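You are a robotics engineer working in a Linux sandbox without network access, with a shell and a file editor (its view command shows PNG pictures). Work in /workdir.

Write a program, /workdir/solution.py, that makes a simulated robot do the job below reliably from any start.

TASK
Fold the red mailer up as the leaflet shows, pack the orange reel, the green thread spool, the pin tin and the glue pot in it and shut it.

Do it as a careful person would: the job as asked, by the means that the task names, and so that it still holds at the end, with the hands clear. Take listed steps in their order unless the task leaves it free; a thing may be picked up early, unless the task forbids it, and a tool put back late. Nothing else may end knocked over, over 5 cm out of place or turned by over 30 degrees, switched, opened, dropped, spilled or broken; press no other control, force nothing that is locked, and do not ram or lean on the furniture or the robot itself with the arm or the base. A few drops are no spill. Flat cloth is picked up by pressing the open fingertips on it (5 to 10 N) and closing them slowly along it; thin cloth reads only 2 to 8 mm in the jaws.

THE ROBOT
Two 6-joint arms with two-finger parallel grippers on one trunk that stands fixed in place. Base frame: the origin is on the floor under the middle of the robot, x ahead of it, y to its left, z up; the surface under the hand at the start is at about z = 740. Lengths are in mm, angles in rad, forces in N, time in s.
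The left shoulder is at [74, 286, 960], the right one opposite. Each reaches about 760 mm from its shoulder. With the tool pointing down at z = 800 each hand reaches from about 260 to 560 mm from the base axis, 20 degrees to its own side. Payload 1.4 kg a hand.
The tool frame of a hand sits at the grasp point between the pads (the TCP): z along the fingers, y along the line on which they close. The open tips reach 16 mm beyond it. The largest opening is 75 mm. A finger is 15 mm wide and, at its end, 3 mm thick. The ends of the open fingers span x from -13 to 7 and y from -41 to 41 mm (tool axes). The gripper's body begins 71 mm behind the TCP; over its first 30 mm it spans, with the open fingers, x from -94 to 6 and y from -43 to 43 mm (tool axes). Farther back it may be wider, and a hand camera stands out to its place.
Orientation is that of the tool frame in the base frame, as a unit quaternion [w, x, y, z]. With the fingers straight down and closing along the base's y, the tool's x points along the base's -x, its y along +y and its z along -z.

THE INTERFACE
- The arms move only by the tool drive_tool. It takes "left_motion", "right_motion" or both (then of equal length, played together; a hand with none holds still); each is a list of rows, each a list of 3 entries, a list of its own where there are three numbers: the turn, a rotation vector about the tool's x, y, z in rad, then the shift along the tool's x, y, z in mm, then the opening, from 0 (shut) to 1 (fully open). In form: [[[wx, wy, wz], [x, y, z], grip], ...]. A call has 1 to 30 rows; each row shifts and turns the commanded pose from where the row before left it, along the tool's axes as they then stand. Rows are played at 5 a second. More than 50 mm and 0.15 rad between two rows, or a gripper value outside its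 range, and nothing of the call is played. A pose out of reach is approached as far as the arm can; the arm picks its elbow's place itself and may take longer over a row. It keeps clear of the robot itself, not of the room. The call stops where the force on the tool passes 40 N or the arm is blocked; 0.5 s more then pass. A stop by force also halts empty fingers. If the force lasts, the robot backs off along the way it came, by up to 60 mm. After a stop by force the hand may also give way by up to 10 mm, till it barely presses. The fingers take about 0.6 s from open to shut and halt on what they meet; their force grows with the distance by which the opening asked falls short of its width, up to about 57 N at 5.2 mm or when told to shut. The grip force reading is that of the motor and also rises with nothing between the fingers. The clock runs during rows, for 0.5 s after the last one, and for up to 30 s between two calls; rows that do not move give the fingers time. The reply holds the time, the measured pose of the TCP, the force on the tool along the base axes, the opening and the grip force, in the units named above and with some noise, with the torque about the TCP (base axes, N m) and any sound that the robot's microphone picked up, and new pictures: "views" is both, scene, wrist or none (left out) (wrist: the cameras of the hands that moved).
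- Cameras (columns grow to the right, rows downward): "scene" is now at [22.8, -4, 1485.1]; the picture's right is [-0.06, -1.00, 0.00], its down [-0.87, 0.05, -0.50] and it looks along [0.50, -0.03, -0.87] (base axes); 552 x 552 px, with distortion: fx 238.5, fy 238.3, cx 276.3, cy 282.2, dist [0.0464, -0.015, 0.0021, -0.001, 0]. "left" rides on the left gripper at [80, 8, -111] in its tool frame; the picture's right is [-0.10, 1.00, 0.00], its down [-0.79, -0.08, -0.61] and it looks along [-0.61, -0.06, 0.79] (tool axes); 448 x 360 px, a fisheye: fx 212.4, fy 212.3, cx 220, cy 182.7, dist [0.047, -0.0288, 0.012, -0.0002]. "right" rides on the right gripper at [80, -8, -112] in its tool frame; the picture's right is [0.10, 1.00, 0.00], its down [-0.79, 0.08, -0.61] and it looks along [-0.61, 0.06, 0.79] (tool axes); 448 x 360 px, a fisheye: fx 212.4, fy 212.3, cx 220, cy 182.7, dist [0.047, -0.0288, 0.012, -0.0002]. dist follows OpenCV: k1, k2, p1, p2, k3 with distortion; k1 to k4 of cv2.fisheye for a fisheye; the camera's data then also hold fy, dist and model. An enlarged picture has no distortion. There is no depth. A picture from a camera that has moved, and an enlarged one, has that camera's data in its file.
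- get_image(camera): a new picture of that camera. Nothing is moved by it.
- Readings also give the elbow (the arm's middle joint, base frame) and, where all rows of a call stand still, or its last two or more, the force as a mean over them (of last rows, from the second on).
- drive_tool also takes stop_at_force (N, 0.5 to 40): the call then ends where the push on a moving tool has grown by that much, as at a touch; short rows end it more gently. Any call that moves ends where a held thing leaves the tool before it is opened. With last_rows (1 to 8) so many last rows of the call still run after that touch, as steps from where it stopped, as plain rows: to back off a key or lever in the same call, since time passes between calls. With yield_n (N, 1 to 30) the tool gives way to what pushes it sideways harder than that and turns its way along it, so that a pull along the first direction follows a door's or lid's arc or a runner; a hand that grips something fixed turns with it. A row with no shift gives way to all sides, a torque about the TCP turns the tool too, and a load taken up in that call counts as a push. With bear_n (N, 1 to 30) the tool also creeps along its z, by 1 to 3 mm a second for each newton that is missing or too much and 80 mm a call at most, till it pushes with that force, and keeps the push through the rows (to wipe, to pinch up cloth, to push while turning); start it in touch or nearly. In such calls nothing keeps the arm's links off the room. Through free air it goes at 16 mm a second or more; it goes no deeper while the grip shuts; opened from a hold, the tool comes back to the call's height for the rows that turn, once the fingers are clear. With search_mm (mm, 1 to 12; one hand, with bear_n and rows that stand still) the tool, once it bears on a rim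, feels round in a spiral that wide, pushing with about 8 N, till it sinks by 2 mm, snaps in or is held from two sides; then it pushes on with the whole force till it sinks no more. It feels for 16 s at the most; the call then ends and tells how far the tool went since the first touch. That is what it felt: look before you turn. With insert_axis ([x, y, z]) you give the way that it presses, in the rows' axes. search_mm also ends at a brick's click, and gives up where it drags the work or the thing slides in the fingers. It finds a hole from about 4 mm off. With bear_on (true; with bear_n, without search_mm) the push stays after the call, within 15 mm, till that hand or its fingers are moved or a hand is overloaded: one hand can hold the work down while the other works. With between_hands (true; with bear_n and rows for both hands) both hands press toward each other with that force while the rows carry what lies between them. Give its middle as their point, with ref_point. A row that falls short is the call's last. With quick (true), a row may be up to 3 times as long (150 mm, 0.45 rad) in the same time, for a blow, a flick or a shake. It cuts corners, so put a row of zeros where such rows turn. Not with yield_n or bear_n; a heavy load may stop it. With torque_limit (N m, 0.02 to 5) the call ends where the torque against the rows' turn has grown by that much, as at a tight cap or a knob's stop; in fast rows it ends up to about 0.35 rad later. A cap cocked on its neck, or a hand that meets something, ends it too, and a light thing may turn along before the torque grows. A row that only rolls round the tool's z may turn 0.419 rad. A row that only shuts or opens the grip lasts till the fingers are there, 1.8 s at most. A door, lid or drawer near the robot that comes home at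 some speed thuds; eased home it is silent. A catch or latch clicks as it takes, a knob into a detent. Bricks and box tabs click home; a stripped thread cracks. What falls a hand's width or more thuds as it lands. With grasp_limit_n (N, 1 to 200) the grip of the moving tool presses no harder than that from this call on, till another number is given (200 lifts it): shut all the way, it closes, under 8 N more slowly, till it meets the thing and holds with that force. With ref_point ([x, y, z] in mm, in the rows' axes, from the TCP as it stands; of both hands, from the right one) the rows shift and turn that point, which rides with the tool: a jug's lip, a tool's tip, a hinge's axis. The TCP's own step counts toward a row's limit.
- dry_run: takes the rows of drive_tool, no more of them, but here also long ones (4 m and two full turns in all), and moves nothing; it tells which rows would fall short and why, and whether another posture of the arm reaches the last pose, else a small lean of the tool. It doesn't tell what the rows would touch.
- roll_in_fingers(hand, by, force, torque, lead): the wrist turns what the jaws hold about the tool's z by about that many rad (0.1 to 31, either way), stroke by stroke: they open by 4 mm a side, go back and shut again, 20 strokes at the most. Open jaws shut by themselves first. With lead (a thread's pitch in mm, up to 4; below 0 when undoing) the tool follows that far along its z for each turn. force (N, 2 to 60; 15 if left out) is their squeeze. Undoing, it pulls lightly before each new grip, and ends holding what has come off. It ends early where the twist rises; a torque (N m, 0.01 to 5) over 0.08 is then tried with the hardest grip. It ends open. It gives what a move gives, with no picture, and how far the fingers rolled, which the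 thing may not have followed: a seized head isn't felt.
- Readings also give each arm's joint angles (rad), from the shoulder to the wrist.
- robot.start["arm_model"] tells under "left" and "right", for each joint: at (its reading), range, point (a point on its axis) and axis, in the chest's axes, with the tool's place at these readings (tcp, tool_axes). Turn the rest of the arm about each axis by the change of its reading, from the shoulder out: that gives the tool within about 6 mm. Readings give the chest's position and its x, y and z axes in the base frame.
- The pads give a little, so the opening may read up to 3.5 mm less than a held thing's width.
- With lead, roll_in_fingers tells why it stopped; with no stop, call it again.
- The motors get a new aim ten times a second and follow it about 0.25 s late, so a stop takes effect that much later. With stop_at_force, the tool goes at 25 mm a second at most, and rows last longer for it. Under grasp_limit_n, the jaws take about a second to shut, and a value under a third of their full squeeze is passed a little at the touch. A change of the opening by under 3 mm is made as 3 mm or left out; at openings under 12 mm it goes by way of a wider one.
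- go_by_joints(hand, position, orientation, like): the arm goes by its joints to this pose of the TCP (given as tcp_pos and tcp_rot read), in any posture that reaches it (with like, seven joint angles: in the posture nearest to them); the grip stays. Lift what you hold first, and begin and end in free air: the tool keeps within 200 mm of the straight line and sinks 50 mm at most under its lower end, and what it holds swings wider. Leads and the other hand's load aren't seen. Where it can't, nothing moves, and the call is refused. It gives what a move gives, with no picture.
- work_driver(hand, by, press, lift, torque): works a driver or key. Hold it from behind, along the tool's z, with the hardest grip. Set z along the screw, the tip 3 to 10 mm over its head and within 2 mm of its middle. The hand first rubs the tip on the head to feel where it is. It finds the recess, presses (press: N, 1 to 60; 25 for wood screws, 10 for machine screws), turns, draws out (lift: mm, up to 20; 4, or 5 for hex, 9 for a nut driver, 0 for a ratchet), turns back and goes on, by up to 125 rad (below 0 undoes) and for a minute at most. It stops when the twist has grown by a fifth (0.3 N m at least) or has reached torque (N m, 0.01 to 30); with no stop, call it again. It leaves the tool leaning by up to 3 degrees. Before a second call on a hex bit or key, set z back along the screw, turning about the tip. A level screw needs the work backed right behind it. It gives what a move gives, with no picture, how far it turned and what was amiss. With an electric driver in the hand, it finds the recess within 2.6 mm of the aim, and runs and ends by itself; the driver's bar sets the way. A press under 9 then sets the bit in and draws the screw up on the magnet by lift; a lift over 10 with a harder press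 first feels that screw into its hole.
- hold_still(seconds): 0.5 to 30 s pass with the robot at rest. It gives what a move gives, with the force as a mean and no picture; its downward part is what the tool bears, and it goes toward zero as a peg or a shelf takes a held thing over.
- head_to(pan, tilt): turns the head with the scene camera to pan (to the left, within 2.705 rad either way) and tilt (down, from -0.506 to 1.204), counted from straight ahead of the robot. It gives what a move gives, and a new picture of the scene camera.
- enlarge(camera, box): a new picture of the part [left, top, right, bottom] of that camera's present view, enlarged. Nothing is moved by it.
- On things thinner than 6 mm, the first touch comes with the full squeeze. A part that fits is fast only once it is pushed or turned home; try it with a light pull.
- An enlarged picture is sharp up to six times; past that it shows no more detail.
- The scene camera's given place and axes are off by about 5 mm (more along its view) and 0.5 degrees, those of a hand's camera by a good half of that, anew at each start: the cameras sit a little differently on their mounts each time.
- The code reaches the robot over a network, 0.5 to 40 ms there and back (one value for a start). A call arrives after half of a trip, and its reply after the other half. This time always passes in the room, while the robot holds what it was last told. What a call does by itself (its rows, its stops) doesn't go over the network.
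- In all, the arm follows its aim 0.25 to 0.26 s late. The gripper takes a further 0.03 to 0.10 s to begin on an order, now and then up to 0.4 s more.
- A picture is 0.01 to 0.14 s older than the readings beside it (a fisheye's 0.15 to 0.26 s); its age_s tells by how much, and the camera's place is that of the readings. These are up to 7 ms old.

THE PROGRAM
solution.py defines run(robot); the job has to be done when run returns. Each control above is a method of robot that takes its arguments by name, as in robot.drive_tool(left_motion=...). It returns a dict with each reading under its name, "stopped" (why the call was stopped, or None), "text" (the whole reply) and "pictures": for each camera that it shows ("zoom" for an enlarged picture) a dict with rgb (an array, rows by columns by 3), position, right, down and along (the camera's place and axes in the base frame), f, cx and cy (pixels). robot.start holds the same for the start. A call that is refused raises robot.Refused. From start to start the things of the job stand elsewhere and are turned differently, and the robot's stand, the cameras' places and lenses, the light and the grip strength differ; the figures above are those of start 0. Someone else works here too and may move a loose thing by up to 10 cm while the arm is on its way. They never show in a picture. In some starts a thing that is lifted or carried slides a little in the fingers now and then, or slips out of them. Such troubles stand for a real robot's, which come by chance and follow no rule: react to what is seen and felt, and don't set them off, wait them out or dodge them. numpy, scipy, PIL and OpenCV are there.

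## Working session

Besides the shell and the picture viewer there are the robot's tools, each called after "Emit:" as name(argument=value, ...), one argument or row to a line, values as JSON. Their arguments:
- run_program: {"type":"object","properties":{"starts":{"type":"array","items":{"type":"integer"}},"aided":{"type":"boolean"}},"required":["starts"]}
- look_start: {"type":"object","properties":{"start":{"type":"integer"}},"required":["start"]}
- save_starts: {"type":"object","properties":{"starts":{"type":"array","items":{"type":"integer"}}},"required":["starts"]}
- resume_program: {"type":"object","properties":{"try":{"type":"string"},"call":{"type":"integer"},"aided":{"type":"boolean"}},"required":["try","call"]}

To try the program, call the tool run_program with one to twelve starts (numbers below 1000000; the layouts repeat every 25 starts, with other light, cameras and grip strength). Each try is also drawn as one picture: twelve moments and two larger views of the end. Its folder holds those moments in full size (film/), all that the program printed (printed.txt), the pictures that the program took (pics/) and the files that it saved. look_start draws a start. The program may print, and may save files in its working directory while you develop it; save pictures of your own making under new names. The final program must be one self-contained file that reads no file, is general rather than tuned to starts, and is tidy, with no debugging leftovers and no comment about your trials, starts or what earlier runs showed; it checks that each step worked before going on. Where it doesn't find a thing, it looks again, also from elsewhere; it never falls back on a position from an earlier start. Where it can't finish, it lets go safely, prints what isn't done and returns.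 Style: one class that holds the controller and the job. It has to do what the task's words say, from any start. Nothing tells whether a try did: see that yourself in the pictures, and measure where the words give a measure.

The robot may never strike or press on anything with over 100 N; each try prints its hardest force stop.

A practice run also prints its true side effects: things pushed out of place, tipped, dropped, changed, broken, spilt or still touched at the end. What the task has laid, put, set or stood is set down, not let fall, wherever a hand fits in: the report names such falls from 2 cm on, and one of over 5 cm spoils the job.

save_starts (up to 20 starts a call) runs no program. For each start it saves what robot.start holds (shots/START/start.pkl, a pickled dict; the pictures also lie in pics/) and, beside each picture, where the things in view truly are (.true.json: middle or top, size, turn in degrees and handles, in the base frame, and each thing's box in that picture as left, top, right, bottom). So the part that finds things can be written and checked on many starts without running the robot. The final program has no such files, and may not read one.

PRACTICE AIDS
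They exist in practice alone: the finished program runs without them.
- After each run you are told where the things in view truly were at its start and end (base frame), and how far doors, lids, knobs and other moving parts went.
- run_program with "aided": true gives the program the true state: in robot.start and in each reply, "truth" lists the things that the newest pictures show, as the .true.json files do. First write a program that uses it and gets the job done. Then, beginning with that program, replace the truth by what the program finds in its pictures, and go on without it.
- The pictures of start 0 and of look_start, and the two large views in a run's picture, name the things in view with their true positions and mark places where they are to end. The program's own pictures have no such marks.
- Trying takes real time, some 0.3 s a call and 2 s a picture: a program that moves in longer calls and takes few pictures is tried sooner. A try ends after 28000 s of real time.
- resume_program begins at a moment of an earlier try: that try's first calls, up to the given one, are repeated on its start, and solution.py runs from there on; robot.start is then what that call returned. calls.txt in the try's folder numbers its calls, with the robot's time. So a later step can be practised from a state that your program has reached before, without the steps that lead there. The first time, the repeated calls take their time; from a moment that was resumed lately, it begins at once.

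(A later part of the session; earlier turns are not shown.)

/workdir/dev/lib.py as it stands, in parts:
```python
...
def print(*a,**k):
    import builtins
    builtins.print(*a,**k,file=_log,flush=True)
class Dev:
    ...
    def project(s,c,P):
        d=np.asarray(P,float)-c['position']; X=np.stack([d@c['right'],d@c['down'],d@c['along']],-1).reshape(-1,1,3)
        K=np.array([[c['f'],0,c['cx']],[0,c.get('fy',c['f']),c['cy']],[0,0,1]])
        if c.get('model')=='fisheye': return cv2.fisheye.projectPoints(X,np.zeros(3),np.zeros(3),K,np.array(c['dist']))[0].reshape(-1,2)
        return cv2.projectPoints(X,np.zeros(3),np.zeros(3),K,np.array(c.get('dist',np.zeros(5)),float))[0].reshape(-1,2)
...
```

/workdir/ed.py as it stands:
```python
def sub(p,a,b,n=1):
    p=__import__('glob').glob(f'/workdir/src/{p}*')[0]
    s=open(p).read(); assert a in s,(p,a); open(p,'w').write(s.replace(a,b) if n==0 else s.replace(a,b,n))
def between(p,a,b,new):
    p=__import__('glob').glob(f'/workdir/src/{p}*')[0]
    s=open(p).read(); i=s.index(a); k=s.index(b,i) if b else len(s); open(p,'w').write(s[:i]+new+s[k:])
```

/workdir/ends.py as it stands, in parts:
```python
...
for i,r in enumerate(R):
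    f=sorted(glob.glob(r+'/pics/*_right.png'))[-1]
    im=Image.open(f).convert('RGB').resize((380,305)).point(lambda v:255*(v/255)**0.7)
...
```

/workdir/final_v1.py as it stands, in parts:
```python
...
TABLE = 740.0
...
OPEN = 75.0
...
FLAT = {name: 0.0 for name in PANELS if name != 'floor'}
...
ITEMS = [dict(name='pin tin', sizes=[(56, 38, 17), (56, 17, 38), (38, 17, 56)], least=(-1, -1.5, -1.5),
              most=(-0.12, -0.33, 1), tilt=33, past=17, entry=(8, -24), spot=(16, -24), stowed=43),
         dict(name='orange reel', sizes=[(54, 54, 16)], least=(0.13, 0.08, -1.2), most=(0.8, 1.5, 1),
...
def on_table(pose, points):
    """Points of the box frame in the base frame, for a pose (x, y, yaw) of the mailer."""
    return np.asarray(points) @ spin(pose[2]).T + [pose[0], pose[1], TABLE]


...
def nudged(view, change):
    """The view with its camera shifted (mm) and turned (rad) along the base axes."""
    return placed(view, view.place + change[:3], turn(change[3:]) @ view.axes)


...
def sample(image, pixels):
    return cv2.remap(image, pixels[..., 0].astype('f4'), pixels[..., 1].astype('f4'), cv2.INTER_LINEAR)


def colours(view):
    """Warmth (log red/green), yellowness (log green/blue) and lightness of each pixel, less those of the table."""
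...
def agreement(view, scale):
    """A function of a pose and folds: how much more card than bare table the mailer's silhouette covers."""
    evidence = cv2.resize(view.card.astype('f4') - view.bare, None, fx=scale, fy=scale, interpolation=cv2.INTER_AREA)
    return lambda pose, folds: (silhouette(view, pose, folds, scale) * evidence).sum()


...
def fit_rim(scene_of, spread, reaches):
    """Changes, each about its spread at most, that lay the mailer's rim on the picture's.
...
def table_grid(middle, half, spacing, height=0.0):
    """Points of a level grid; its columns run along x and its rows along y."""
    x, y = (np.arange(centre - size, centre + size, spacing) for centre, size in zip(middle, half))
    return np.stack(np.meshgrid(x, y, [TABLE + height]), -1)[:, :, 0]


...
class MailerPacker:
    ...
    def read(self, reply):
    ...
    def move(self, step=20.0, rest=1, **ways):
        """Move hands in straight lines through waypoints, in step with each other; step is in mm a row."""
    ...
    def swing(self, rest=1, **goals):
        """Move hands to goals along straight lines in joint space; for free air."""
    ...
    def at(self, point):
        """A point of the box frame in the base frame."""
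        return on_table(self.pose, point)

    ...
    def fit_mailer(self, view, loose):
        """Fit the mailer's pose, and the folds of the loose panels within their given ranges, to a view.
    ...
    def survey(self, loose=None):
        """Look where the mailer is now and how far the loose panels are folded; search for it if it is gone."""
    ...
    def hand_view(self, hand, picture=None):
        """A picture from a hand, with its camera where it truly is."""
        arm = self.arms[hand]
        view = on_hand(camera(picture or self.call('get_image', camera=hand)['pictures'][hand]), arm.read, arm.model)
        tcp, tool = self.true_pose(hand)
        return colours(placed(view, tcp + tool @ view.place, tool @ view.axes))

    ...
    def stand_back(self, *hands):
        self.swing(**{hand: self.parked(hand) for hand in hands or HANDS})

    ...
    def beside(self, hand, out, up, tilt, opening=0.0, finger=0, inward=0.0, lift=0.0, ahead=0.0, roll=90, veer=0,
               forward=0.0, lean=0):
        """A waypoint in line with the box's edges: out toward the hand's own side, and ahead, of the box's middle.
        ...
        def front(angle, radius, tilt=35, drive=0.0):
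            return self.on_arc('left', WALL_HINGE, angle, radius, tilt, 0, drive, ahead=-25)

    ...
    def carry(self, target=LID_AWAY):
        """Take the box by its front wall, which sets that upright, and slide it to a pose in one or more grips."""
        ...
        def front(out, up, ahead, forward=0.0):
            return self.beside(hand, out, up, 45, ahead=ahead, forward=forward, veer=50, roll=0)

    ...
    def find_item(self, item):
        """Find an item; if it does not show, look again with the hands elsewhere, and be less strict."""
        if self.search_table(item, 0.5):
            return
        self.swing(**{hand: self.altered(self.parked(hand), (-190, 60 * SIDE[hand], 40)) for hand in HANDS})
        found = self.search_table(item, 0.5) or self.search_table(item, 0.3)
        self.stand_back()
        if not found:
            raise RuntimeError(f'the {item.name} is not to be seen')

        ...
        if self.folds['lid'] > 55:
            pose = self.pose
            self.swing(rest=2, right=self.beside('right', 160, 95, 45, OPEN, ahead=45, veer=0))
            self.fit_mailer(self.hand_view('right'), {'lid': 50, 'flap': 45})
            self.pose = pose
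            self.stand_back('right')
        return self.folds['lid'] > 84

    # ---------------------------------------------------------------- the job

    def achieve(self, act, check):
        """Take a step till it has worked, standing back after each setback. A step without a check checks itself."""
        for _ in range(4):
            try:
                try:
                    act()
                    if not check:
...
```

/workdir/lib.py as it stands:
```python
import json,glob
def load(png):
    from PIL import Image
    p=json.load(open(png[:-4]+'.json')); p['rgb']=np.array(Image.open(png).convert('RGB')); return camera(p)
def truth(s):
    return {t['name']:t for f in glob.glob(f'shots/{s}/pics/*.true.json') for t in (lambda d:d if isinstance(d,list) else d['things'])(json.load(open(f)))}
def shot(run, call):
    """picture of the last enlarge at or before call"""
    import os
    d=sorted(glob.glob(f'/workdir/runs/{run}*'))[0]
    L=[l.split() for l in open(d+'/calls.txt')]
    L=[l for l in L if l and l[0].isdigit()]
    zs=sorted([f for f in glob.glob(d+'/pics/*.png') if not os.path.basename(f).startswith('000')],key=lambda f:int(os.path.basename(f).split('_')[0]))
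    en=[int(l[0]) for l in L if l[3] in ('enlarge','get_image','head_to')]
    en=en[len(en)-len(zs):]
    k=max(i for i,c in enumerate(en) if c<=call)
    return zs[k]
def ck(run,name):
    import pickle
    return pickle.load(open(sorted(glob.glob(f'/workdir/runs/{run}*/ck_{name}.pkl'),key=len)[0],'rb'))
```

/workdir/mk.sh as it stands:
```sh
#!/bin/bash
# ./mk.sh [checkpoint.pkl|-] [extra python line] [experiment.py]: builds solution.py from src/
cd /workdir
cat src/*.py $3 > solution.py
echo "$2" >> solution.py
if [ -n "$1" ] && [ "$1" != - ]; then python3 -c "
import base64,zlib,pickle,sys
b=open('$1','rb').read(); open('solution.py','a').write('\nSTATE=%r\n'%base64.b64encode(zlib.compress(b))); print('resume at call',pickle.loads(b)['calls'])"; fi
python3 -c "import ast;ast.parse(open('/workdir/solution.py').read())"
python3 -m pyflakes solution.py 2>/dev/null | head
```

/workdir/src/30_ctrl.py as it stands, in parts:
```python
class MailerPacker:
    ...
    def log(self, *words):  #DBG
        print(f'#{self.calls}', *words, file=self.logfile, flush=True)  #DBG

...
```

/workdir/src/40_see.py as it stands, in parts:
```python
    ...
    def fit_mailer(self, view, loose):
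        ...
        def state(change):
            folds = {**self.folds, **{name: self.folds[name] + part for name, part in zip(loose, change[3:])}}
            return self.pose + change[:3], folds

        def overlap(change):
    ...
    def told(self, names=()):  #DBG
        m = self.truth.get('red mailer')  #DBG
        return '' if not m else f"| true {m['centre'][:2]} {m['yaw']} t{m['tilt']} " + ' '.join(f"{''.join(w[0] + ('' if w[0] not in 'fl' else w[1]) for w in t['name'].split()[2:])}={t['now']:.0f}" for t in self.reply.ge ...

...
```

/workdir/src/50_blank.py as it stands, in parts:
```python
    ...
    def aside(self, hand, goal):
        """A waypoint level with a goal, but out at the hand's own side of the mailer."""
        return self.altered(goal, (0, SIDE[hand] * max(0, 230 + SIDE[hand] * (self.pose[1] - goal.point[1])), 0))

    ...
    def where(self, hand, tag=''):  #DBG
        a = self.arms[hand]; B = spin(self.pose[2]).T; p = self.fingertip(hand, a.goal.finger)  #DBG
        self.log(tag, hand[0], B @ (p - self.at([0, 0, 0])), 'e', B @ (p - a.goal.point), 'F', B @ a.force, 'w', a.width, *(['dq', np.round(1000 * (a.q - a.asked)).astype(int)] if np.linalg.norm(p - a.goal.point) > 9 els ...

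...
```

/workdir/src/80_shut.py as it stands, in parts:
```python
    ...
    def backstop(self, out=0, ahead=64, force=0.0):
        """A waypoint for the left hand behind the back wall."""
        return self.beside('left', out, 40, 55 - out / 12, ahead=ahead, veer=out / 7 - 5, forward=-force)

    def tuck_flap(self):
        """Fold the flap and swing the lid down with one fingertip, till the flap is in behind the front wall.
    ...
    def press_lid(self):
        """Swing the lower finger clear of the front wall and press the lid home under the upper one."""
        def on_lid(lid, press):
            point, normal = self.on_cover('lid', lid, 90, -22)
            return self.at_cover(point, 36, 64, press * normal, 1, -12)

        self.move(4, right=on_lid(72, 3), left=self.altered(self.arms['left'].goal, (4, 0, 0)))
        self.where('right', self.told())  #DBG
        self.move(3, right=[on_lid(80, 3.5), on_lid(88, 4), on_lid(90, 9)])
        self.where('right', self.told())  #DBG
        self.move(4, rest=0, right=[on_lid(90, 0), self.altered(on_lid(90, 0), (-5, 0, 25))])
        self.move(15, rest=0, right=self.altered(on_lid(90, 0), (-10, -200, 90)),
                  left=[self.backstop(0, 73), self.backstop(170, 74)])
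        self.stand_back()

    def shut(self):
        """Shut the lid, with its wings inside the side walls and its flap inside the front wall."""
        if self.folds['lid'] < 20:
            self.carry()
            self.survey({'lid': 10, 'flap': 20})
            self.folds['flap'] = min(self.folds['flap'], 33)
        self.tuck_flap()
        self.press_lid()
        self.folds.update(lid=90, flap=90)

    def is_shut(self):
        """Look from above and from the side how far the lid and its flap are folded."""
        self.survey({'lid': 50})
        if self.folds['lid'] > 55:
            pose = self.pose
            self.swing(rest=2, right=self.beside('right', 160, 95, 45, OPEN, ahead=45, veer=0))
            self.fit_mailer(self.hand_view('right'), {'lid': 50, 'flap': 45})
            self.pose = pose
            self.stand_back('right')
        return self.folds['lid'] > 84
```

```bash
cd /workdir && cat > gap.py <<'E'
exec(open('final_v1.py').read()); exec(open('lib.py').read())
import sys,os
from multiprocessing import Pool
F={k:90.0 for k in FLAT}
base=ck('097_start228','shut'); F=dict(base['folds']); F.update(lid=90,flap=90)
def one(f):
    v=colours(load(f))
    if abs(v.place[2]-920)>30 or abs(v.place[1]+250)>90 or v.axes[1,2]<0.4: return
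    ag=agreement(v,0.25); pose=np.array([408.,-4,-87])
    for s in (8,8,4,4,2):
        for st in np.diag([1,1,.4])*s: pose=max((pose+c*st for c in range(-5,6)),key=lambda p:ag(p,F))
    ch,n,sh=fit_rim(lambda t:(nudged(v,t),pose,F),np.repeat([15,0.05],3),(14,10,6,4,3))
    v=nudged(v,ch)
    out=[]
    for dx in (-4,0,4):
        g=table_grid((0,-34),(84,10),1,61); g[...,2]-=TABLE
        P=np.array([on_table(pose,p) for p in (g+[dx,0,0]).reshape(-1,3)]).reshape(g.shape)
        L=np.median(sample(v.tones[...,2],project(v,P)),0); x=g[0,:,0]
        lid=np.median(L[(x>20)&(x<55)])
        out.append(int(((L<lid-0.25)&(x>50)).sum()))
        if dx==0: prof=np.round(100*(L-lid)[x>54][::3]).astype(int)
    return f[5:],n,round(sh,2),out,prof.tolist()
fs=[]
for r in sorted(glob.glob('runs/09[278]*')+glob.glob('runs/102*')):
    R=sorted(glob.glob(r+'/pics/*_right.png'),key=lambda f:int(os.path.basename(f).split('_')[0]))
    fs+=R[-4:] if '237' in r or '225' in r else R[-1:]
with Pool(4) as p:
    for o in p.map(one,fs):
        if o: print(*o)
E
time python3 gap.py
```

```text
092_start208/pics/926_right.png 268 0.91 [0, 0, 0] [-1, -3, -2, -2, -2, -2, -3, -2, -4, -6]
092_start214/pics/892_right.png 248 0.9 [0, 0, 0] [-1, -2, -2, -3, -2, -2, -4, -2, -3, -7]
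092_start217/pics/836_right.png 246 0.9 [0, 0, 0] [1, -5, -6, -2, -1, -4, -5, -4, -7, -12]
092_start218/pics/903_right.png 238 0.89 [0, 0, 0] [0, -2, -3, -4, -5, -4, -4, -3, -5, -12]
092_start219/pics/787_right.png 247 0.9 [0, 0, 0] [1, 1, 1, 1, 0, 2, 0, -1, 1, -5]
092_start220/pics/834_right.png 240 0.89 [0, 0, 0] [0, -2, 0, -1, 0, 0, -2, 2, 1, -4]
092_start221/pics/835_right.png 250 0.91 [0, 0, 0] [-1, 0, 1, 0, -1, 0, -2, -3, -3, -9]
092_start222/pics/768_right.png 268 0.91 [0, 0, 0] [0, 1, -1, -2, 0, 1, -1, 0, 1, -4]
092_start223/pics/836_right.png 242 0.91 [0, 0, 0] [1, 0, -1, -2, -3, -3, -3, -2, -3, -9]
092_start226/pics/884_right.png 239 0.89 [0, 0, 0] [0, -1, -1, -2, -3, -3, -5, -4, -5, -9]
092_start227/pics/870_right.png 262 0.88 [0, 0, 0] [0, -2, -2, -1, -2, -3, -5, -4, -6, -10]
097_start228/pics/837_right.png 233 0.88 [0, 0, 0] [2, 1, 2, 1, 1, 0, -2, 1, 0, -4]
097_start229/pics/831_right.png 248 0.89 [0, 0, 0] [0, 1, 0, -2, -1, 0, -1, 0, 0, -3]
097_start231/pics/797_right.png 231 0.88 [0, 0, 0] [1, 1, 1, 0, -1, -1, -2, 0, -1, -5]
097_start232/pics/796_right.png 250 0.88 [0, 0, 0] [-4, -6, -4, -2, -3, -3, -5, -2, -3, -8]
097_start233/pics/822_right.png 261 0.88 [0, 0, 0] [-2, -1, -2, -2, -3, -2, -4, -1, -1, -7]
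097_start235/pics/791_right.png 262 0.89 [0, 0, 0] [0, -1, -1, -1, -1, -1, -2, 0, 1, -3]
097_start236/pics/834_right.png 251 0.93 [0, 0, 0] [1, -1, -1, -2, -3, -3, -4, -2, -4, -9]
097_start237/pics/800_right.png 258 0.91 [9, 13, 17] [-1, 1, 1, -2, -6, -22, -35, -44, -56, -71]
097_start237/pics/838_right.png 261 0.91 [11, 15, 19] [-2, 2, 1, 0, -8, -33, -42, -49, -60, -71]
097_start237/pics/876_right.png 252 0.89 [9, 13, 17] [-1, 2, 4, -1, -1, -19, -38, -44, -53, -65]
097_start237/pics/908_right.png 239 0.87 [0, 0, 0] [0, -1, -2, -2, -2, -2, -6, -2, -3, -9]
097_start238/pics/826_right.png 243 0.9 [0, 0, 0] [1, 0, 0, -1, -1, -1, -5, -7, -6, -11]
097_start239/pics/970_right.png 241 0.85 [0, 0, 0] [1, 0, 0, -1, -3, -1, -3, -3, -3, -8]
097_start240/pics/818_right.png 264 0.89 [0, 0, 0] [0, -1, -2, -1, -1, -2, -3, 1, -2, -2]
097_start243/pics/802_right.png 239 0.87 [0, 0, 0] [1, -1, -1, -1, -1, 0, -2, 0, -1, -5]
098_start237/pics/802_right.png 228 0.83 [0, 0, 0] [1, 1, -1, -3, -4, -2, -4, -2, -4, -9]
102_start300/pics/793_right.png 229 0.89 [0, 0, 0] [1, -1, -1, -1, -2, -1, -2, 0, 0, -5]
102_start301/pics/819_right.png 248 0.9 [0, 0, 0] [0, 2, -1, 0, 1, 2, -1, 0, -1, -4]
102_start302/pics/836_right.png 247 0.86 [0, 0, 0] [-1, -2, 0, -1, -3, -2, -3, 1, 0, -4]
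102_start305/pics/737_right.png 233 0.89 [0, 0, 0] [1, 0, 0, 0, 0, 0, -2, -1, -2, -7]
102_start309/pics/784_right.png 237 0.87 [0, 0, 0] [1, 0, 0, 0, 0, 0, -3, -1, 1, -4]
102_start316/pics/746_right.png 255 0.89 [11, 15, 19] [0, 2, 1, -1, -12, -56, -77, -88, -95, -115]
102_start317/pics/772_right.png 252 0.93 [0, 0, 0] [0, -2, -1, 1, -1, -2, -4, -1, -4, -6]
102_start319/pics/776_right.png 259 0.89 [0, 0, 0] [1, 1, 1, 1, -2, -1, -3, -3, -4, -7]
102_start320/pics/745_right.png 250 0.87 [0, 0, 0] [0, 0, -1, -3, -5, -4, -6, -3, -5, -10]
102_start321/pics/779_right.png 246 0.9 [0, 0, 0] [1, 0, -1, 0, -1, -1, -2, 0, -1, -4]
102_start322/pics/764_right.png 230 0.89 [0, 0, 0] [1, -1, -1, -1, -2, -2, -2, -1, -1, -6]
102_start324/pics/771_right.png 232 0.9 [0, 0, 0] [-1, -2, -3, -2, -3, -3, -5, -3, -3, -8]
real	0m13.277s
user	0m24.676s
sys	0m0.221s
```

```bash
cd /workdir && cp -r src src_v1 && python3 - <<'E'
from ed import *
between('80','    def shut(self):','    # ---------------------------------------------------------------- the job' if False else None, open('/workdir/src/80_shut.py').read()[open('/workdir/src/80_shut.py').read().index('    def shut(self):'):]) 
s=open('/workdir/src/80_shut.py').read()
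print(repr(s[s.index("        return self.folds['lid'] > 84"):][:200]))
i=s.index('    def shut(self):'); k=s.index("        return self.folds['lid'] > 84\n")+len("        return self.folds['lid'] > 84\n")
new='''    def jog_box(self):
        """Tap the back wall, so that a thing under the flap's edge slides back from the front wall."""
        self.swing(rest=0, left=self.backstop(150, 115))
        self.move(left=self.backstop(0, 115))
        self.move(42, left=self.backstop(0, 35))
        self.move(rest=0, left=[self.backstop(0, 73), self.backstop(170, 74)])
        self.stand_back()
        self.survey()
        self.log('jogged', [(t['name'], t.get('centre'), t.get('yaw')) for t in self.reply.get('truth') or [] if 'now' not in t])  #DBG

    def shut(self):
        """Shut the lid, with its wings inside the side walls and its flap inside the front wall."""
        if self.folds['lid'] < 20:
            self.carry()
            self.survey({'lid': 10, 'flap': 20})
            self.folds['flap'] = min(self.folds['flap'], 33)
            self.log('before', [(t['name'], t.get('centre'), t.get('yaw')) for t in self.reply.get('truth') or [] if 'now' not in t])  #DBG
        elif self.folds['lid'] > 70:
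            self.jog_box()
        self.tuck_flap()
        self.press_lid()
        self.folds.update(lid=90, flap=90)

    def gap_under_lid(self, view):
        """How wide a band of the shaded wing a view from the right shows under the lid's edge, near its front."""
        shut = {**self.folds, 'lid': 90, 'flap': 90}
        change = fit_rim(lambda trial: (nudged(view, trial), self.pose, shut), np.repeat([15, 0.05], 3),
                         (14, 10, 6, 4, 3))[0]
        strip = np.array([[self.at([x, y, 61]) for x in range(20, 84)] for y in range(-44, -24, 2)])
        light = np.median(sample(view.tones[..., 2], project(nudged(view, change), strip)), 0)
        self.log('gap', np.sum(light < np.median(light[:30]) - 0.25), change)  #DBG
        return np.sum(light < np.median(light[:30]) - 0.25)

    def is_shut(self):
        """Look from above and from the side whether the lid is right down."""
        self.survey({'lid': 50})
        if self.folds['lid'] < 55:
            return False
        pose, self.folds['lid'] = self.pose, min(self.folds['lid'], 90)
        self.swing(rest=2, right=self.beside('right', 160, 95, 45, OPEN, ahead=45, veer=0))
        view = self.hand_view('right')
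        self.stand_back('right')
        self.fit_mailer(view, {'lid': 50, 'flap': 45})
        self.pose, self.folds['lid'] = pose, min(self.folds['lid'], 90)
        return self.folds['lid'] > 76 and self.gap_under_lid(view) < 6
'''
open('/workdir/src/80_shut.py','w').write(s[:i]+new+s[k:])
sub('05','entry=(8, -24), spot=(16, -24)','entry=(8, -22), spot=(16, -20.5)') if 'entry=(8, -24)' in open(__import__('glob').glob('/workdir/src/05*')[0]).read() else print('elsewhere')
E
grep -n "entry=(8" src/*.py
python3 - <<'E'
import pickle
exec(open('/workdir/final_v1.py').read())
s=pickle.load(open('/workdir/runs/103_start316/ck_cal.pkl','rb')); b=pickle.load(open('/workdir/runs/097_start228/ck_spool.pkl','rb'))
s.update(folds=b['folds'],pose=np.array([410.,0,-90]),stage='spool',calls=657,room=b['room'],table_edge=b['table_edge'])
pickle.dump(s,open('/workdir/ck316.pkl','wb'))
E
./mk.sh ck316.pkl "PATCH=lambda s:[(s.cast_off(h),s.anchor(h,s.parked(h))) for h in HANDS]"
```

```text
"        return self.folds['lid'] > 84\n"
src/05_box.py:57:              most=(-0.12, -0.33, 1), tilt=33, past=17, entry=(8, -22), spot=(16, -20.5), stowed=43),
resume at call 657
```

Emit:
resume_program(
  try="102_start316",
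  call=657,
  aided=true,
)

```text
start 316: the program ran to its end; ended at 1410 s after 124 calls; force stops 0; side effects: none; picture: runs/104_start316/film.png
truly, at the start (base frame, mm): red mailer middle [407.0, 78.0, 741.0], turned -111.0 degrees; orange reel middle [297.0, 398.0, 748.0], turned 172.0 degrees; red mailer inside top [411.0, 77.0, 743.0], turned -111.0 degrees; green thread spool middle [435.0, 336.0, 753.0], turned 124.0 degrees; pin tin middle [534.0, -257.0, 748.0], turned -82.0 degrees; glue pot middle [448.0, -187.0, 753.0], turned -139.0 degrees; red mailer right front ear middle [287.0, 1.0, 741.0], turned to -0.0 degrees (shut 90.0, open 0.0); red mailer right wall top middle [351.0, -67.0, 741.0], turned to 0.0 degrees (shut 90.0, open 0.0); red mailer right inner wall middle [340.0, -97.0, 741.0], turned to 0.0 degrees (shut 90.0, open 0.0); red mailer right outer wall middle [363.0, -37.0, 741.0], turned to -0.0 degrees (shut 90.0, open 0.0); red mailer front wall middle [327.0, 109.0, 741.0], turned to 0.0 degrees (shut 90.0, open 0.0); red mailer right back ear middle [445.0, -59.0, 741.0], turned to 0.0 degrees (shut 90.0, open 0.0); red mailer left front ear middle [369.0, 216.0, 741.0], turned to -0.0 degrees (shut 90.0, open 0.0); red mailer left outer wall middle [451.0, 193.0, 741.0], turned to -0.0 degrees (shut 90.0, open 0.0); red mailer left wall top middle [463.0, 224.0, 741.0], turned to 0.0 degrees (shut 90.0, open 0.0); red mailer back wall middle [487.0, 48.0, 741.0], turned to -0.0 degrees (shut 90.0, open 0.0)
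truly, at the end (base frame, mm): red mailer middle [370.0, -3.0, 741.0], turned -82.0 degrees; orange reel middle [404.0, -45.0, 751.0], turned 110.0 degrees; red mailer inside top [374.0, -2.0, 743.0], turned -82.0 degrees; green thread spool middle [354.0, 18.0, 756.0], turned 130.0 degrees; pin tin middle [348.0, -50.0, 751.0], turned -86.0 degrees; glue pot middle [396.0, 47.0, 756.0], turned -131.0 degrees
truly, parts that move: red mailer right front ear turns from 90 (shut) to 0 (open) degrees: -0 at the start, -31.2 to 162.9 on the way, 89.5 at the end; red mailer right wall top turns from 90 (shut) to 0 (open) degrees: 0 at the start, -0.1 to 99.2 on the way, 87.6 at the end; red mailer right inner wall turns from 90 (shut) to 0 (open) degrees: 0 at the start, -0.1 to 111.1 on the way, 91.7 at the end; red mailer right outer wall turns from 90 (shut) to 0 (open) degrees: -0 at the start, -0 to 90.4 on the way, 89.5 at the end; red mailer front wall turns from 90 (shut) to 0 (open) degrees: 0 at the start, 0 to 149.6 on the way, 89.4 at the end; red mailer right back ear turns from 90 (shut) to 0 (open) degrees: 0 at the start, -72.2 to 165.3 on the way, 89.5 at the end; red mailer left front ear turns from 90 (shut) to 0 (open) degrees: -0 at the start, -31.2 to 165.9 on the way, 89.5 at the end; red mailer left outer wall turns from 90 (shut) to 0 (open) degrees: -0 at the start, -0 to 90.5 on the way, 89.5 at the end
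Not done: shutting the lid
```

```bash
cd /workdir; ls -d runs/104*; cut -c1-330 runs/104*/log.txt
```

```text
runs/104_start316
#660 survey [407.4  -0.1 -89.4] {'back': 86} 0 0 0.109 | true [406.0, 0.0] -90.0 t0 
#661 survey [407.3   0.  -89.5] {'lid': -4, 'flap': 42} 0 0 0.108 | true [406.0, 0.0] -90.0 t0 
#661 before [('red mailer', [406.0, 0.0, 741.0], -90.0), ('orange reel', [435.0, -44.0, 751.0], 101.0), ('red mailer inside', None, -90.0), ('green thread spool', [388.0, 21.0, 756.0], 123.0), ('pin tin', [375.0, -41.0, 751.0], -97.0), ('glue pot', [436.0, 45.0, 756.0], -139.0)]
#666 stop| true [406.0, 0.0] -90.0 t0 bw=89 lebe=90 leiw=89 leliw=91 lewt=90 leow=90 rbe=90 rliw=91 riw=92 l [-0.7 65.1 40.1] e [-0.7  1.2  0.1] F [ 2.2  9.7 -4.9] w 0.0
#671 edge| true [406.0, 0.0] -90.0 t0 bw=90 tfl=70 li=8 lebe=90 leliw=91 leiw=89 lewt=90 leow=90 rbe=90 rliw=91 r [  1.1  13.9 185.4] e [1.1 1.5 1.2] F [-0.7  0.9  6.4] w 62.1
#672 62| true [406.0, 0.0] -90.0 t0 bw=91 tfl=76 li=10 lebe=90 leliw=91 leiw=89 lewt=90 leow=90 rbe=90 rliw=91 r [  0.6   4.7 174.4] e [0.6 4.3 3.7] F [1.7 1.1 1.1] w 62.1
#673 62| true [406.0, 0.0] -90.0 t0 bw=91 tfl=77 li=21 lebe=90 leiw=89 leliw=91 lewt=90 leow=90 rbe=90 rliw=91 r [  0.1 -16.2 161.5] e [0.4 5.1 6.6] F [ 1.2 -0.5  1.3] w 62.1
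#674 62| true [406.0, 0.0] -90.0 t0 bw=91 tfl=79 li=40 lebe=90 leiw=89 leliw=91 lewt=90 leow=90 rbe=90 riw=92 r [  0.6 -42.4 133.6] e [ 1.   0.1 -0.6] F [ 5.3 -3.2  2.6] w 62.3
#675 62| true [406.0, 0.0] -90.0 t0 bw=91 tfl=75 li=50 lebe=90 leiw=89 leliw=91 lewt=90 leow=90 rbe=90 frw=90 r [  0.9 -53.9 116.9] e [ 1.6 -2.6 -1.5] F [ 4.9 -6.5  1.9] w 62.3
#676 56| true [409.0, 1.0] -89.0 t0 bw=91 tfl=78 li=55 lebe=90 leliw=91 leiw=89 frw=90 lewt=90 rbe=90 leow=90 r [  1.4 -53.8 105.8] e [  2.5 -10.   -5.7] F [ 5.1 -9.5  4.6] w 56.5 dq [ 27 -33  22  44  -2  24]
#677 47| true [411.0, 2.0] -90.0 t0 bw=91 tfl=105 li=53 lebe=90 leliw=91 frw=90 leiw=89 lewt=90 rliw=91 rbe=90 r [  0.1 -41.6 102.9] e [  1.9 -12.2  -6.3] F [ 4.7 -9.2  4.3] w 47.0 dq [ 32 -30  16  68 -12  31]
#678 43| true [411.0, 2.0] -90.0 t0 tfl=122 bw=91 li=50 lebe=90 leliw=91 frw=90 rliw=91 leiw=89 lewt=90 rbe=90 r [ -1.6 -34.2  95.2] e [ 0.2 -5.6 -3.9] F [ 4.5 -8.1  3.6] w 42.9
#679 43| true [411.0, 2.0] -90.0 t0 tfl=123 bw=91 li=56 frw=90 lebe=90 leliw=91 rliw=91 leiw=89 lewt=90 rbe=90 r [  0.1 -35.8  82.7] e [ 1.1 -1.5 -4.2] F [-6.1  1.3  0.5] w 42.9
#680 43| true [411.0, 1.0] -90.0 t0 tfl=122 bw=91 li=59 frw=90 lebe=90 leliw=91 rliw=91 leiw=89 lewt=90 rbe=90 r [  0.7 -38.6  75.6] e [ 1.7  2.1 -0.7] F [-1.8 -0.7  5.6] w 42.9
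#681 44| true [411.0, 1.0] -90.0 t0 tfl=119 bw=91 li=66 frw=90 lebe=90 leliw=91 rliw=91 leiw=89 lewt=90 rwt=88 r [ -1.4 -41.8  64.6] e [-0.   5.6  2.6] F [-0.8 -0.8  5.5] w 42.9
#682  | true [411.0, 1.0] -90.0 t0 tfl=119 bw=91 li=66 frw=90 lebe=90 leliw=91 rliw=91 leiw=89 lewt=90 rwt=88
#683 | true [404.0, 0.0] -88.0 t0 tfl=104 bw=91 li=66 frw=89 lebe=90 leliw=91 rliw=91 leiw=89 lewt=90 lefre=90 r [-17.2 -23.2  95.3] e [-5.2  2.4  4.1] F [-1.   0.9  0.3] w 64.7
#684 | true [403.0, -2.0] -88.0 t0 frw=89 tfl=88 bw=91 li=91 lebe=90 rfre=90 lefre=90 leliw=91 rliw=91 leiw=89 r [-12.1 -35.8  58.2] e [-0.1 -4.9 -6.1] F [-0.4  2.1  8.7] w 65.0
#689 survey [403.5  -2.2 -87.3] {'lid': 235} 0 0 0.358 | true [403.0, -2.0] -88.0 t0 
#691 survey [402.7  -2.1 -87.2] {'lid': 44} 0 0 0.07 | true [403.0, -2.0] -88.0 t0 
#691 == failed | true [403.0, -2.0] -88.0 t0 
#696 stop| true [403.0, -2.0] -88.0 t0 bw=91 li=91 lebe=90 leliw=91 leiw=89 lewt=90 leow=90 rbe=90 rliw=91 riw=92 l [-0.1 63.8 40.4] e [-0.6 -0.1 -1.1] F [ 0.7 10.2 -3.4] w 0.0
#701 edge| true [403.0, -2.0] -88.0 t0 bw=91 li=91 lebe=90 leliw=91 leiw=89 lewt=90 leow=90 rbe=90 rliw=91 riw=92 r [  3.  -47.3 118.5] e [ 3.  -1.7 -2.8] F [ 5.1 -4.4  0. ] w 61.5
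#702 62| true [400.0, -2.0] -88.0 t0 bw=91 li=91 lebe=90 leliw=91 leiw=89 lewt=90 leow=90 rbe=90 rliw=91 frw=89 r [  6.9 -51.  118.4] e [  6.9  -5.  -11.1] F [-0.2 -1.4 -4.2] w 61.5 dq [ 10  22  17 -21  17  11]
#703 62| true [400.0, -2.0] -88.0 t0 bw=91 li=91 lebe=90 leliw=91 leiw=89 lewt=90 leow=90 rbe=90 rliw=91 riw=92 r [  3.7 -47.  121.7] e [  7.2  -5.3 -10.4] F [ 4.6 -4.3 -0.2] w 61.5 dq [  9 -21  20 -21  13  12]
#704 62| true [400.0, -2.0] -88.0 t0 bw=91 li=91 lebe=90 leliw=91 leiw=89 lewt=90 leow=90 rbe=90 rliw=91 riw=92 r [  1.5 -45.2 123.6] e [ 6.8 -5.5 -9.8] F [ 4.9 -4.8 -0.9] w 61.5 dq [ 11 -23  20 -21  14   9]
#705 62| true [400.0, -2.0] -88.0 t0 bw=91 li=91 lebe=90 leliw=91 leiw=89 lewt=90 leow=90 rbe=90 rliw=91 riw=92 r [ -0.9 -42.7 117.8] e [ 5.2 -1.  -6.9] F [ 5.6 -5.3  0.2] w 61.5
#706 56| true [400.0, -2.0] -88.0 t0 bw=91 li=91 lebe=90 leliw=91 leiw=89 lewt=90 leow=90 rbe=90 tfl=88 frw=89 r [ -0.5 -40.2 110.2] e [ 5.2 -0.4 -7.1] F [ 0.3 -1.9  3.5] w 55.7
#707 47| true [399.0, -2.0] -88.0 t0 bw=91 li=91 lebe=90 leliw=91 leiw=89 lewt=90 leow=90 rbe=90 tfl=88 frw=89 r [ -1.  -30.2 109.4] e [ 4.4  4.1 -3.5] F [ 0.2 -0.8  3.6] w 46.7
#708 43| true [399.0, -2.0] -88.0 t0 bw=91 li=91 lebe=90 tfl=88 frw=89 leliw=91 leiw=89 lewt=90 leow=90 rbe=90 r [  2.3 -39.2  95.2] e [ 7.2  2.6 -4.3] F [-0.2  0.9  2.7] w 43.8
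#709 43| true [396.0, -2.0] -87.0 t0 bw=91 li=91 tfl=88 frw=89 lebe=90 leliw=91 leiw=89 lewt=90 leow=90 rwt=88 r [  3.1 -44.1  80. ] e [ 9.2  2.5 -7.2] F [-4.4  3.7 -2.2] w 43.8 dq [ -6  28 -14  25 -18 -12]
#710 43| true [395.0, -2.0] -87.0 t0 bw=91 li=91 tfl=88 frw=89 lebe=90 leliw=91 leiw=89 lewt=90 leow=90 rwt=88 r [  0.9 -45.7  74.2] e [ 8.5  4.3 -3.8] F [0.2 0.9 4. ] w 43.8 dq [ -7 -17 -16  24 -16  -7]
#711 44| true [395.0, -2.0] -87.0 t0 bw=91 li=91 frw=89 tfl=88 lebe=90 leliw=91 leiw=89 rwt=88 lewt=90 rliw=91 r [  1.8 -48.7  63.2] e [ 9.8  5.6 -1.2] F [0.4 0.2 4.5] w 43.8 dq [ -9 -24 -17  38 -16  15]
#712  | true [395.0, -2.0] -87.0 t0 bw=91 li=91 frw=89 tfl=88 lebe=90 leliw=91 leiw=89 rwt=88 lewt=90 rliw=91
#713 | true [389.0, -4.0] -88.0 t1 bw=91 li=91 frw=89 tfl=88 lebe=90 lewt=90 leliw=91 lefre=90 leiw=89 rwt=88 r [-22.6 -22.2  99.5] e [-10.6   3.4   8.4] F [-1.4  0.9 -0.6] w 64.1 dq [  9   6  -9 -89  49 -26]
#714 | true [389.0, -4.0] -88.0 t0 bw=91 li=92 frw=89 tfl=88 lebe=90 lewt=90 leliw=91 lefre=90 leiw=89 rwt=88 r [-20.  -25.3  93.5] e [-8.   5.6 29.2] F [ 1.8 -7.5 25.8] w 63.5 dq [  16 -108  -56  -79  111  -46]
#719 survey [392.   -4.6 -87.4] {'lid': 43} 0 0 0.066 | true [393.0, -4.0] -88.0 t0 
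#719 == failed | true [393.0, -4.0] -88.0 t0 
#724 stop| true [392.0, -4.0] -88.0 t0 bw=91 li=91 lebe=90 leliw=91 leiw=89 lewt=90 leow=90 rbe=90 rliw=91 riw=92 l [ 0.5 65.1 40.1] e [-0.8  1.  -0.2] F [ 1.6  8.8 -4.7] w 0.0
#729 edge| true [392.0, -4.0] -88.0 t0 bw=91 li=91 lebe=90 leliw=91 leiw=89 lewt=90 leow=90 rbe=90 rliw=91 riw=92 r [  1.9 -46.9 119.7] e [ 1.9 -2.4 -3.4] F [ 4.  -4.6  0.3] w 62.1
#730 62| true [392.0, -4.0] -88.0 t0 bw=91 li=91 lebe=90 leliw=91 leiw=89 lewt=90 leow=90 rbe=90 rliw=91 frw=89 r [  7.5 -51.  116.5] e [  7.5  -6.1 -14.7] F [ 0.1 -0.9 -4.5] w 62.1 dq [ 11  28  21 -29  16  10]
#731 62| true [392.0, -4.0] -88.0 t0 bw=91 li=91 lebe=90 leliw=91 leiw=89 lewt=90 leow=90 rbe=90 rliw=91 riw=92 r [  3.3 -44.6 123.7] e [  7.   -5.2 -10.7] F [ 4.5 -3.5 -0.1] w 62.1 dq [ 10 -18  16 -21  17  16]
#732 62| true [392.0, -4.0] -88.0 t0 bw=91 li=91 lebe=90 leliw=91 leiw=89 lewt=90 leow=90 rbe=90 rliw=91 riw=92 r [  2.6 -43.4 123.4] e [  8.   -5.5 -11.8] F [ 4.3 -4.2  0.2] w 62.1 dq [  9 -17  17 -19  16  15]
#733 62| true [392.0, -4.0] -88.0 t0 bw=91 li=91 lebe=90 leliw=91 leiw=89 lewt=90 leow=90 rbe=90 rliw=91 tfl=88 r [ -2.1 -42.2 117.7] e [ 4.6 -1.3 -7.3] F [ 6.3 -3.5 -0.9] w 62.1
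#734 56| true [391.0, -4.0] -88.0 t0 bw=91 li=91 lebe=90 leliw=91 leiw=89 lewt=90 leow=90 rbe=90 tfl=88 frw=89 r [ -1.3 -38.9 112.4] e [ 4.3  0.5 -5.3] F [-0.1 -1.2  3.3] w 56.0
#735 47| true [390.0, -4.0] -88.0 t0 bw=91 li=91 lebe=90 leliw=91 leiw=89 lewt=90 leow=90 tfl=88 frw=89 rbe=90 r [  0.8 -31.7 107.7] e [ 5.8  2.8 -4.5] F [-0.4 -1.8  3.6] w 47.3
#736 43| true [390.0, -4.0] -88.0 t0 bw=91 li=91 lebe=90 tfl=88 frw=89 leliw=91 leiw=89 lewt=90 leow=90 rbe=90 r [  2.6 -38.6  93.3] e [ 8.   2.6 -6.4] F [1.  1.4 3.4] w 44.4 dq [ -7 -18 -11  16  19  -8]
#737 43| true [388.0, -4.0] -88.0 t0 bw=91 li=91 tfl=88 frw=89 lebe=90 leliw=91 leiw=89 lewt=90 leow=90 rwt=88 r [  2.5 -43.3  81.2] e [ 9.2  3.1 -7.1] F [-3.9  4.2 -3. ] w 44.4 dq [ -7  33 -25  39 -15  -8]
#738 43| true [388.0, -4.0] -88.0 t0 bw=91 li=91 tfl=88 frw=89 lebe=90 leliw=91 leiw=89 lewt=90 leow=90 rwt=88 r [  0.8 -46.6  75. ] e [ 8.7  3.6 -3.5] F [-0.8  1.3  3.6] w 44.4 dq [ -6 -18 -18  34 -15  -6]
#739 44| true [388.0, -4.0] -88.0 t0 bw=91 li=92 frw=89 tfl=88 lebe=90 leliw=91 leiw=89 lewt=90 rwt=88 leow=90 r [  1.1 -48.4  62.8] e [ 9.4  5.6 -1.7] F [-0.3  1.   4.3] w 44.4 dq [ -6 -18 -21  39  -9  15]
#740  | true [388.0, -4.0] -88.0 t0 bw=91 li=92 frw=89 tfl=88 lebe=90 leliw=91 leiw=89 lewt=90 rwt=88 leow=90
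#741 | true [377.0, -2.0] -85.0 t1 bw=91 li=91 frw=89 tfl=88 lewt=90 lebe=90 leliw=91 lefre=90 leiw=89 rwt=88 r [-23.  -22.6  99.6] e [-11.    3.    8.5] F [-0.6  1.4 -0.8] w 63.8 dq [  12    7   -4 -100   57  -24]
#742 | true [383.0, -1.0] -86.0 t0 bw=91 li=92 frw=89 tfl=88 lebe=90 lewt=90 leliw=91 lefre=90 rbe=90 rwt=88 r [-24.  -21.1  96.8] e [-12.    9.8  32.5] F [ 2.5 -6.8 25.7] w 63.2 dq [  13 -102  -63 -101  116  -44]
#747 survey [379.5  -3.6 -83.8] {'lid': 42} 0 0 0.069 | true [379.0, -3.0] -84.0 t0 
#747 == failed | true [379.0, -3.0] -84.0 t0 
#752 stop| true [379.0, -3.0] -84.0 t0 bw=91 li=91 lebe=90 leliw=91 leiw=89 lewt=90 leow=90 rbe=90 rliw=91 riw=92 l [ 0.  65.5 39.6] e [-1.2 -0.3 -0.2] F [ 1.3  6.6 -3.6] w 0.0
#758 edge| true [379.0, -3.0] -84.0 t0 bw=91 li=91 lebe=90 leliw=91 leiw=89 lewt=90 leow=90 rbe=90 rliw=91 riw=92 r [  2.  -45.1 119.8] e [ 2.  -1.4 -4.5] F [ 0.1 -1.5  3.7] w 62.1
#759 62| true [376.0, -3.0] -84.0 t0 bw=91 li=91 lebe=90 leliw=91 leiw=89 lewt=90 leow=90 rbe=90 rliw=91 riw=92 r [  6.7 -49.  119.4] e [  6.7  -5.1 -13.1] F [-1.5  0.3 -4.2] w 62.1 dq [  9  31   7 -16  16   8]
#760 62| true [376.0, -3.0] -84.0 t0 bw=91 li=91 lebe=90 leliw=91 leiw=89 lewt=90 leow=90 rbe=90 rliw=91 riw=92 r [  3.4 -45.4 123. ] e [  6.7  -6.2 -12.2] F [ 5.3 -5.4 -0.7] w 62.1 dq [ 11 -12  14 -20  18  10]
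#761 62| true [376.0, -3.0] -84.0 t0 bw=91 li=91 lebe=90 leliw=91 leiw=89 lewt=90 leow=90 rbe=90 rliw=91 riw=92 r [  1.2 -42.8 124.8] e [  6.2  -6.2 -11.9] F [ 4.3 -4.9 -0.6] w 62.1 dq [ 13 -12  13 -20  20  13]
#762 62| true [376.0, -3.0] -84.0 t0 bw=91 li=91 lebe=90 leliw=91 leiw=89 lewt=90 leow=90 rbe=90 rliw=91 riw=92 r [ -2.2 -41.3 119.1] e [ 3.5 -0.7 -5.9] F [ 4.3 -4.4  0. ] w 62.1
#763 56| true [376.0, -3.0] -84.0 t0 bw=91 li=91 lebe=90 leliw=91 leiw=89 lewt=90 leow=90 rbe=90 tfl=88 frw=89 r [ -0.6 -40.4 111. ] e [ 3.9 -1.  -6. ] F [-0.3 -1.3  4. ] w 56.0
#764 47| true [375.0, -3.0] -84.0 t0 bw=91 li=91 lebe=90 leliw=91 leiw=89 lewt=90 leow=90 tfl=88 frw=89 rbe=90 r [ -0.6 -32.1 108.4] e [ 3.6  1.7 -3.7] F [-1.3 -1.4  3.3] w 47.0
#765 43| true [375.0, -3.0] -84.0 t0 bw=91 li=91 lebe=90 tfl=88 frw=89 leliw=91 leiw=89 lewt=90 leow=90 rbe=90 r [  3.6 -38.2  93.2] e [ 7.5  2.1 -6.1] F [1.2 0.4 2.6] w 44.1 dq [ -8 -14 -18  27  15 -11]
#766 43| true [375.0, -3.0] -84.0 t0 bw=91 li=91 tfl=88 frw=89 lebe=90 leliw=91 leiw=89 lewt=90 leow=90 rwt=88 r [  3.4 -42.6  80.7] e [ 9.2  3.  -7.3] F [-4.5  4.  -2.4] w 44.1 dq [ -8  33 -20  29 -14  -9]
#767 43| true [375.0, -3.0] -84.0 t0 bw=91 li=91 tfl=88 frw=89 lebe=90 leliw=91 leiw=89 lewt=90 leow=90 rwt=88 r [  1.4 -45.7  74.8] e [ 8.8  4.1 -3.6] F [0.8 0.9 3.4] w 44.1 dq [-10 -16 -16  29 -19  -9]
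#768 44| true [375.0, -3.0] -84.0 t0 bw=91 li=91 frw=89 tfl=88 lebe=90 leliw=91 leiw=89 rwt=88 lewt=90 rliw=91 r [  1.7 -49.   62.2] e [ 9.8  5.1 -2.2] F [0.6 0.4 2.9] w 44.1 dq [ -6 -15 -15  28  -7  -3]
#769  | true [375.0, -3.0] -84.0 t0 bw=91 li=91 frw=89 tfl=88 lebe=90 leliw=91 leiw=89 rwt=88 lewt=90 rliw=91
#770 | true [367.0, -3.0] -83.0 t1 bw=91 li=91 frw=89 tfl=88 lebe=90 lewt=90 leliw=91 lefre=90 leiw=89 rwt=88 r [-24.6 -20.9  99.4] e [-12.6   4.7   8.3] F [-1.9  1.   0.2] w 63.2 dq [   9   11  -11 -102   49  -27]
#771 | true [371.0, -2.0] -83.0 t0 bw=91 li=92 frw=89 tfl=88 lebe=90 lewt=90 leliw=91 lefre=90 leiw=89 rwt=88 r [-23.1 -20.7  94.7] e [-11.1  10.2  30.4] F [ 3.  -7.2 24.8] w 62.6 dq [  14  -96  -64 -104  114  -44]
#776 survey [370.4  -3.2 -81.9] {'lid': 224} 0 0 0.309 | true [370.0, -3.0] -82.0 t0 
#778 survey [370.8  -3.1 -82. ] {'lid': 159} 0 0 0.061 | true [370.0, -3.0] -82.0 t0 
#781 survey [368.9  -5.5 -82.4] {'lid': 72, 'flap': 90} 0 0 0.144 | true [370.0, -3.0] -82.0 t0 
#781 == failed | true [370.0, -3.0] -82.0 t0 
```

```bash
cd /workdir && grep -n "def aside" -A6 src/*.py && python3 - <<'E'
from ed import *
sub('40',"""            return self.pose + change[:3], folds
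""","""            return self.pose + change[:3], {**folds, 'lid': min(folds['lid'], 90)}
""")
between('80','    def jog_box(self):','    def gap_under_lid','''    def settle_lid(self):
        """Tap the back wall, so that a thing under the flap's edge slides away from it, and press the lid again."""
        def on_lid(up, press=0):
            return self.beside('right', 0, up, 25, ahead=-30, lift=-press)

        self.swing(rest=0, left=self.backstop(150, 115))
        self.move(left=self.backstop(0, 115))
        self.move(42, left=self.backstop(0, 40))
        self.move(rest=0, left=[self.backstop(0, 73), self.backstop(170, 74)])
        self.stand_back()
        self.survey()
        self.log('jogged', [(t['name'], t.get('centre'), t.get('yaw')) for t in self.reply.get('truth') or [] if 'now' not in t])  #DBG
        self.swing(rest=0, right=self.aside('right', on_lid(120)))
        self.move(rest=0, right=[on_lid(120), on_lid(100)])
        self.move(3, right=[on_lid(66, 2), on_lid(62, 10)])
        self.where('right', self.told())  #DBG
        self.move(10, rest=0, right=[on_lid(62), on_lid(120), self.aside('right', on_lid(120))])
        self.stand_back()

    def shut(self):
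        """Shut the lid, with its wings inside the side walls and its flap inside the front wall."""
        if self.folds['lid'] < 20:
            self.carry()
            self.survey({'lid': 10, 'flap': 20})
            self.folds['flap'] = min(self.folds['flap'], 33)
            self.log('before', [(t['name'], t.get('centre'), t.get('yaw')) for t in self.reply.get('truth') or [] if 'now' not in t])  #DBG
        if self.folds['lid'] > 66:
            self.settle_lid()
        else:
            self.tuck_flap()
            self.press_lid()
        self.folds.update(lid=90, flap=90)

''')
between('80','    def is_shut(self):',None,'''    def is_shut(self):
        """Look from above where the box is, and from the side whether its lid is right down."""
        self.survey({'lid': 50})
        self.swing(rest=2, right=self.beside('right', 160, 95, 45, OPEN, ahead=45, veer=0))
        pose, view = self.pose, self.hand_view('right')
        self.stand_back('right')
        self.fit_mailer(view, {'lid': 50, 'flap': 45})
        self.pose = pose
        return self.folds['lid'] > 66 and self.gap_under_lid(view) < 6
''')
sub('80',"        self.move(3, right=[on_lid(80, 3.5), on_lid(88, 4), on_lid(90, 9)])\n","        if globals().get('WEAK'): real = on_lid; on_lid = lambda lid, press: real(min(lid, 77), min(press, 1))  #DBG\n        self.move(3, right=[on_lid(80, 3.5), on_lid(88, 4), on_lid(90, 9)])\n")
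E
./mk.sh ck316.pkl "WEAK=1; PATCH=lambda s:[(s.cast_off(h),s.anchor(h,s.parked(h))) for h in HANDS]"; ls runs/104*/pics | tail -8
```

```text
src/50_blank.py:37:    def aside(self, hand, goal):
src/50_blank.py-38-        """A waypoint level with a goal, but out at the hand's own side of the mailer."""
src/50_blank.py-39-        return self.altered(goal, (0, SIDE[hand] * max(0, 230 + SIDE[hand] * (self.pose[1] - goal.point[1])), 0))
src/50_blank.py-40-
src/50_blank.py-41-    def withdraw(self, hand):
src/50_blank.py-42-        """Take a hand out of the box and stand back with it."""
src/50_blank.py-43-        self.rise(hand, by=80)
resume at call 657
838_zoom.json
838_zoom.png
839_scene.json
839_scene.png
840_zoom.json
840_zoom.png
842_right.json
842_right.png
```

Emit:
resume_program(
  try="102_start316",
  call=657,
  aided=true,
)

```text
start 316: the program ran to its end; ended at 1424 s after 130 calls; force stops 0; side effects: none; picture: runs/105_start316/film.png
truly, at the start (base frame, mm): red mailer middle [407.0, 78.0, 741.0], turned -111.0 degrees; orange reel middle [297.0, 398.0, 748.0], turned 172.0 degrees; red mailer inside top [411.0, 77.0, 743.0], turned -111.0 degrees; green thread spool middle [435.0, 336.0, 753.0], turned 124.0 degrees; pin tin middle [534.0, -257.0, 748.0], turned -82.0 degrees; glue pot middle [448.0, -187.0, 753.0], turned -139.0 degrees; red mailer right front ear middle [287.0, 1.0, 741.0], turned to -0.0 degrees (shut 90.0, open 0.0); red mailer right wall top middle [351.0, -67.0, 741.0], turned to 0.0 degrees (shut 90.0, open 0.0); red mailer right inner wall middle [340.0, -97.0, 741.0], turned to 0.0 degrees (shut 90.0, open 0.0); red mailer right outer wall middle [363.0, -37.0, 741.0], turned to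 -0.0 degrees (shut 90.0, open 0.0); red mailer front wall middle [327.0, 109.0, 741.0], turned to 0.0 degrees (shut 90.0, open 0.0); red mailer right back ear middle [445.0, -59.0, 741.0], turned to 0.0 degrees (shut 90.0, open 0.0); red mailer left front ear middle [369.0, 216.0, 741.0], turned to -0.0 degrees (shut 90.0, open 0.0); red mailer left outer wall middle [451.0, 193.0, 741.0], turned to -0.0 degrees (shut 90.0, open 0.0); red mailer left wall top middle [463.0, 224.0, 741.0], turned to 0.0 degrees (shut 90.0, open 0.0); red mailer back wall middle [487.0, 48.0, 741.0], turned to -0.0 degrees (shut 90.0, open 0.0)
truly, at the end (base frame, mm): red mailer middle [362.0, -43.0, 741.0], turned -60.0 degrees; red mailer right front ear middle [380.0, -136.0, 769.0], turned to 89.5 degrees (shut 90.0, open 0.0); red mailer right lid wing middle [400.0, -115.0, 815.0], turned to 90.9 degrees (shut 90.0, open 0.0); red mailer right wall top middle [407.0, -121.0, 801.0], turned to 87.5 degrees (shut 90.0, open 0.0); red mailer right outer wall middle [409.0, -124.0, 771.0], turned to 89.5 degrees (shut 90.0, open 0.0)
truly, parts that move: red mailer right front ear turns from 90 (shut) to 0 (open) degrees: -0 at the start, -0 to 89.5 on the way, 89.5 at the end; red mailer right wall top turns from 90 (shut) to 0 (open) degrees: 0 at the start, 0 to 87.7 on the way, 87.5 at the end; red mailer right inner wall turns from 90 (shut) to 0 (open) degrees: 0 at the start, 0 to 91.8 on the way, 91.8 at the end; red mailer right outer wall turns from 90 (shut) to 0 (open) degrees: -0 at the start, -0 to 89.5 on the way, 89.5 at the end; red mailer front wall turns from 90 (shut) to 0 (open) degrees: 0 at the start, 0 to 91.3 on the way, 90.8 at the end; red mailer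 right back ear turns from 90 (shut) to 0 (open) degrees: 0 at the start, 0 to 0 on the way, 0 at the end; red mailer left front ear turns from 90 (shut) to 0 (open) degrees: -0 at the start, -0 to 89.5 on the way, 89.5 at the end; red mailer left outer wall turns from 90 (shut) to 0 (open) degrees: -0 at the start, -0 to 89.5 on the way, 89.5 at the end
Setback: the work is out of reach
Not done: shutting the lid
```

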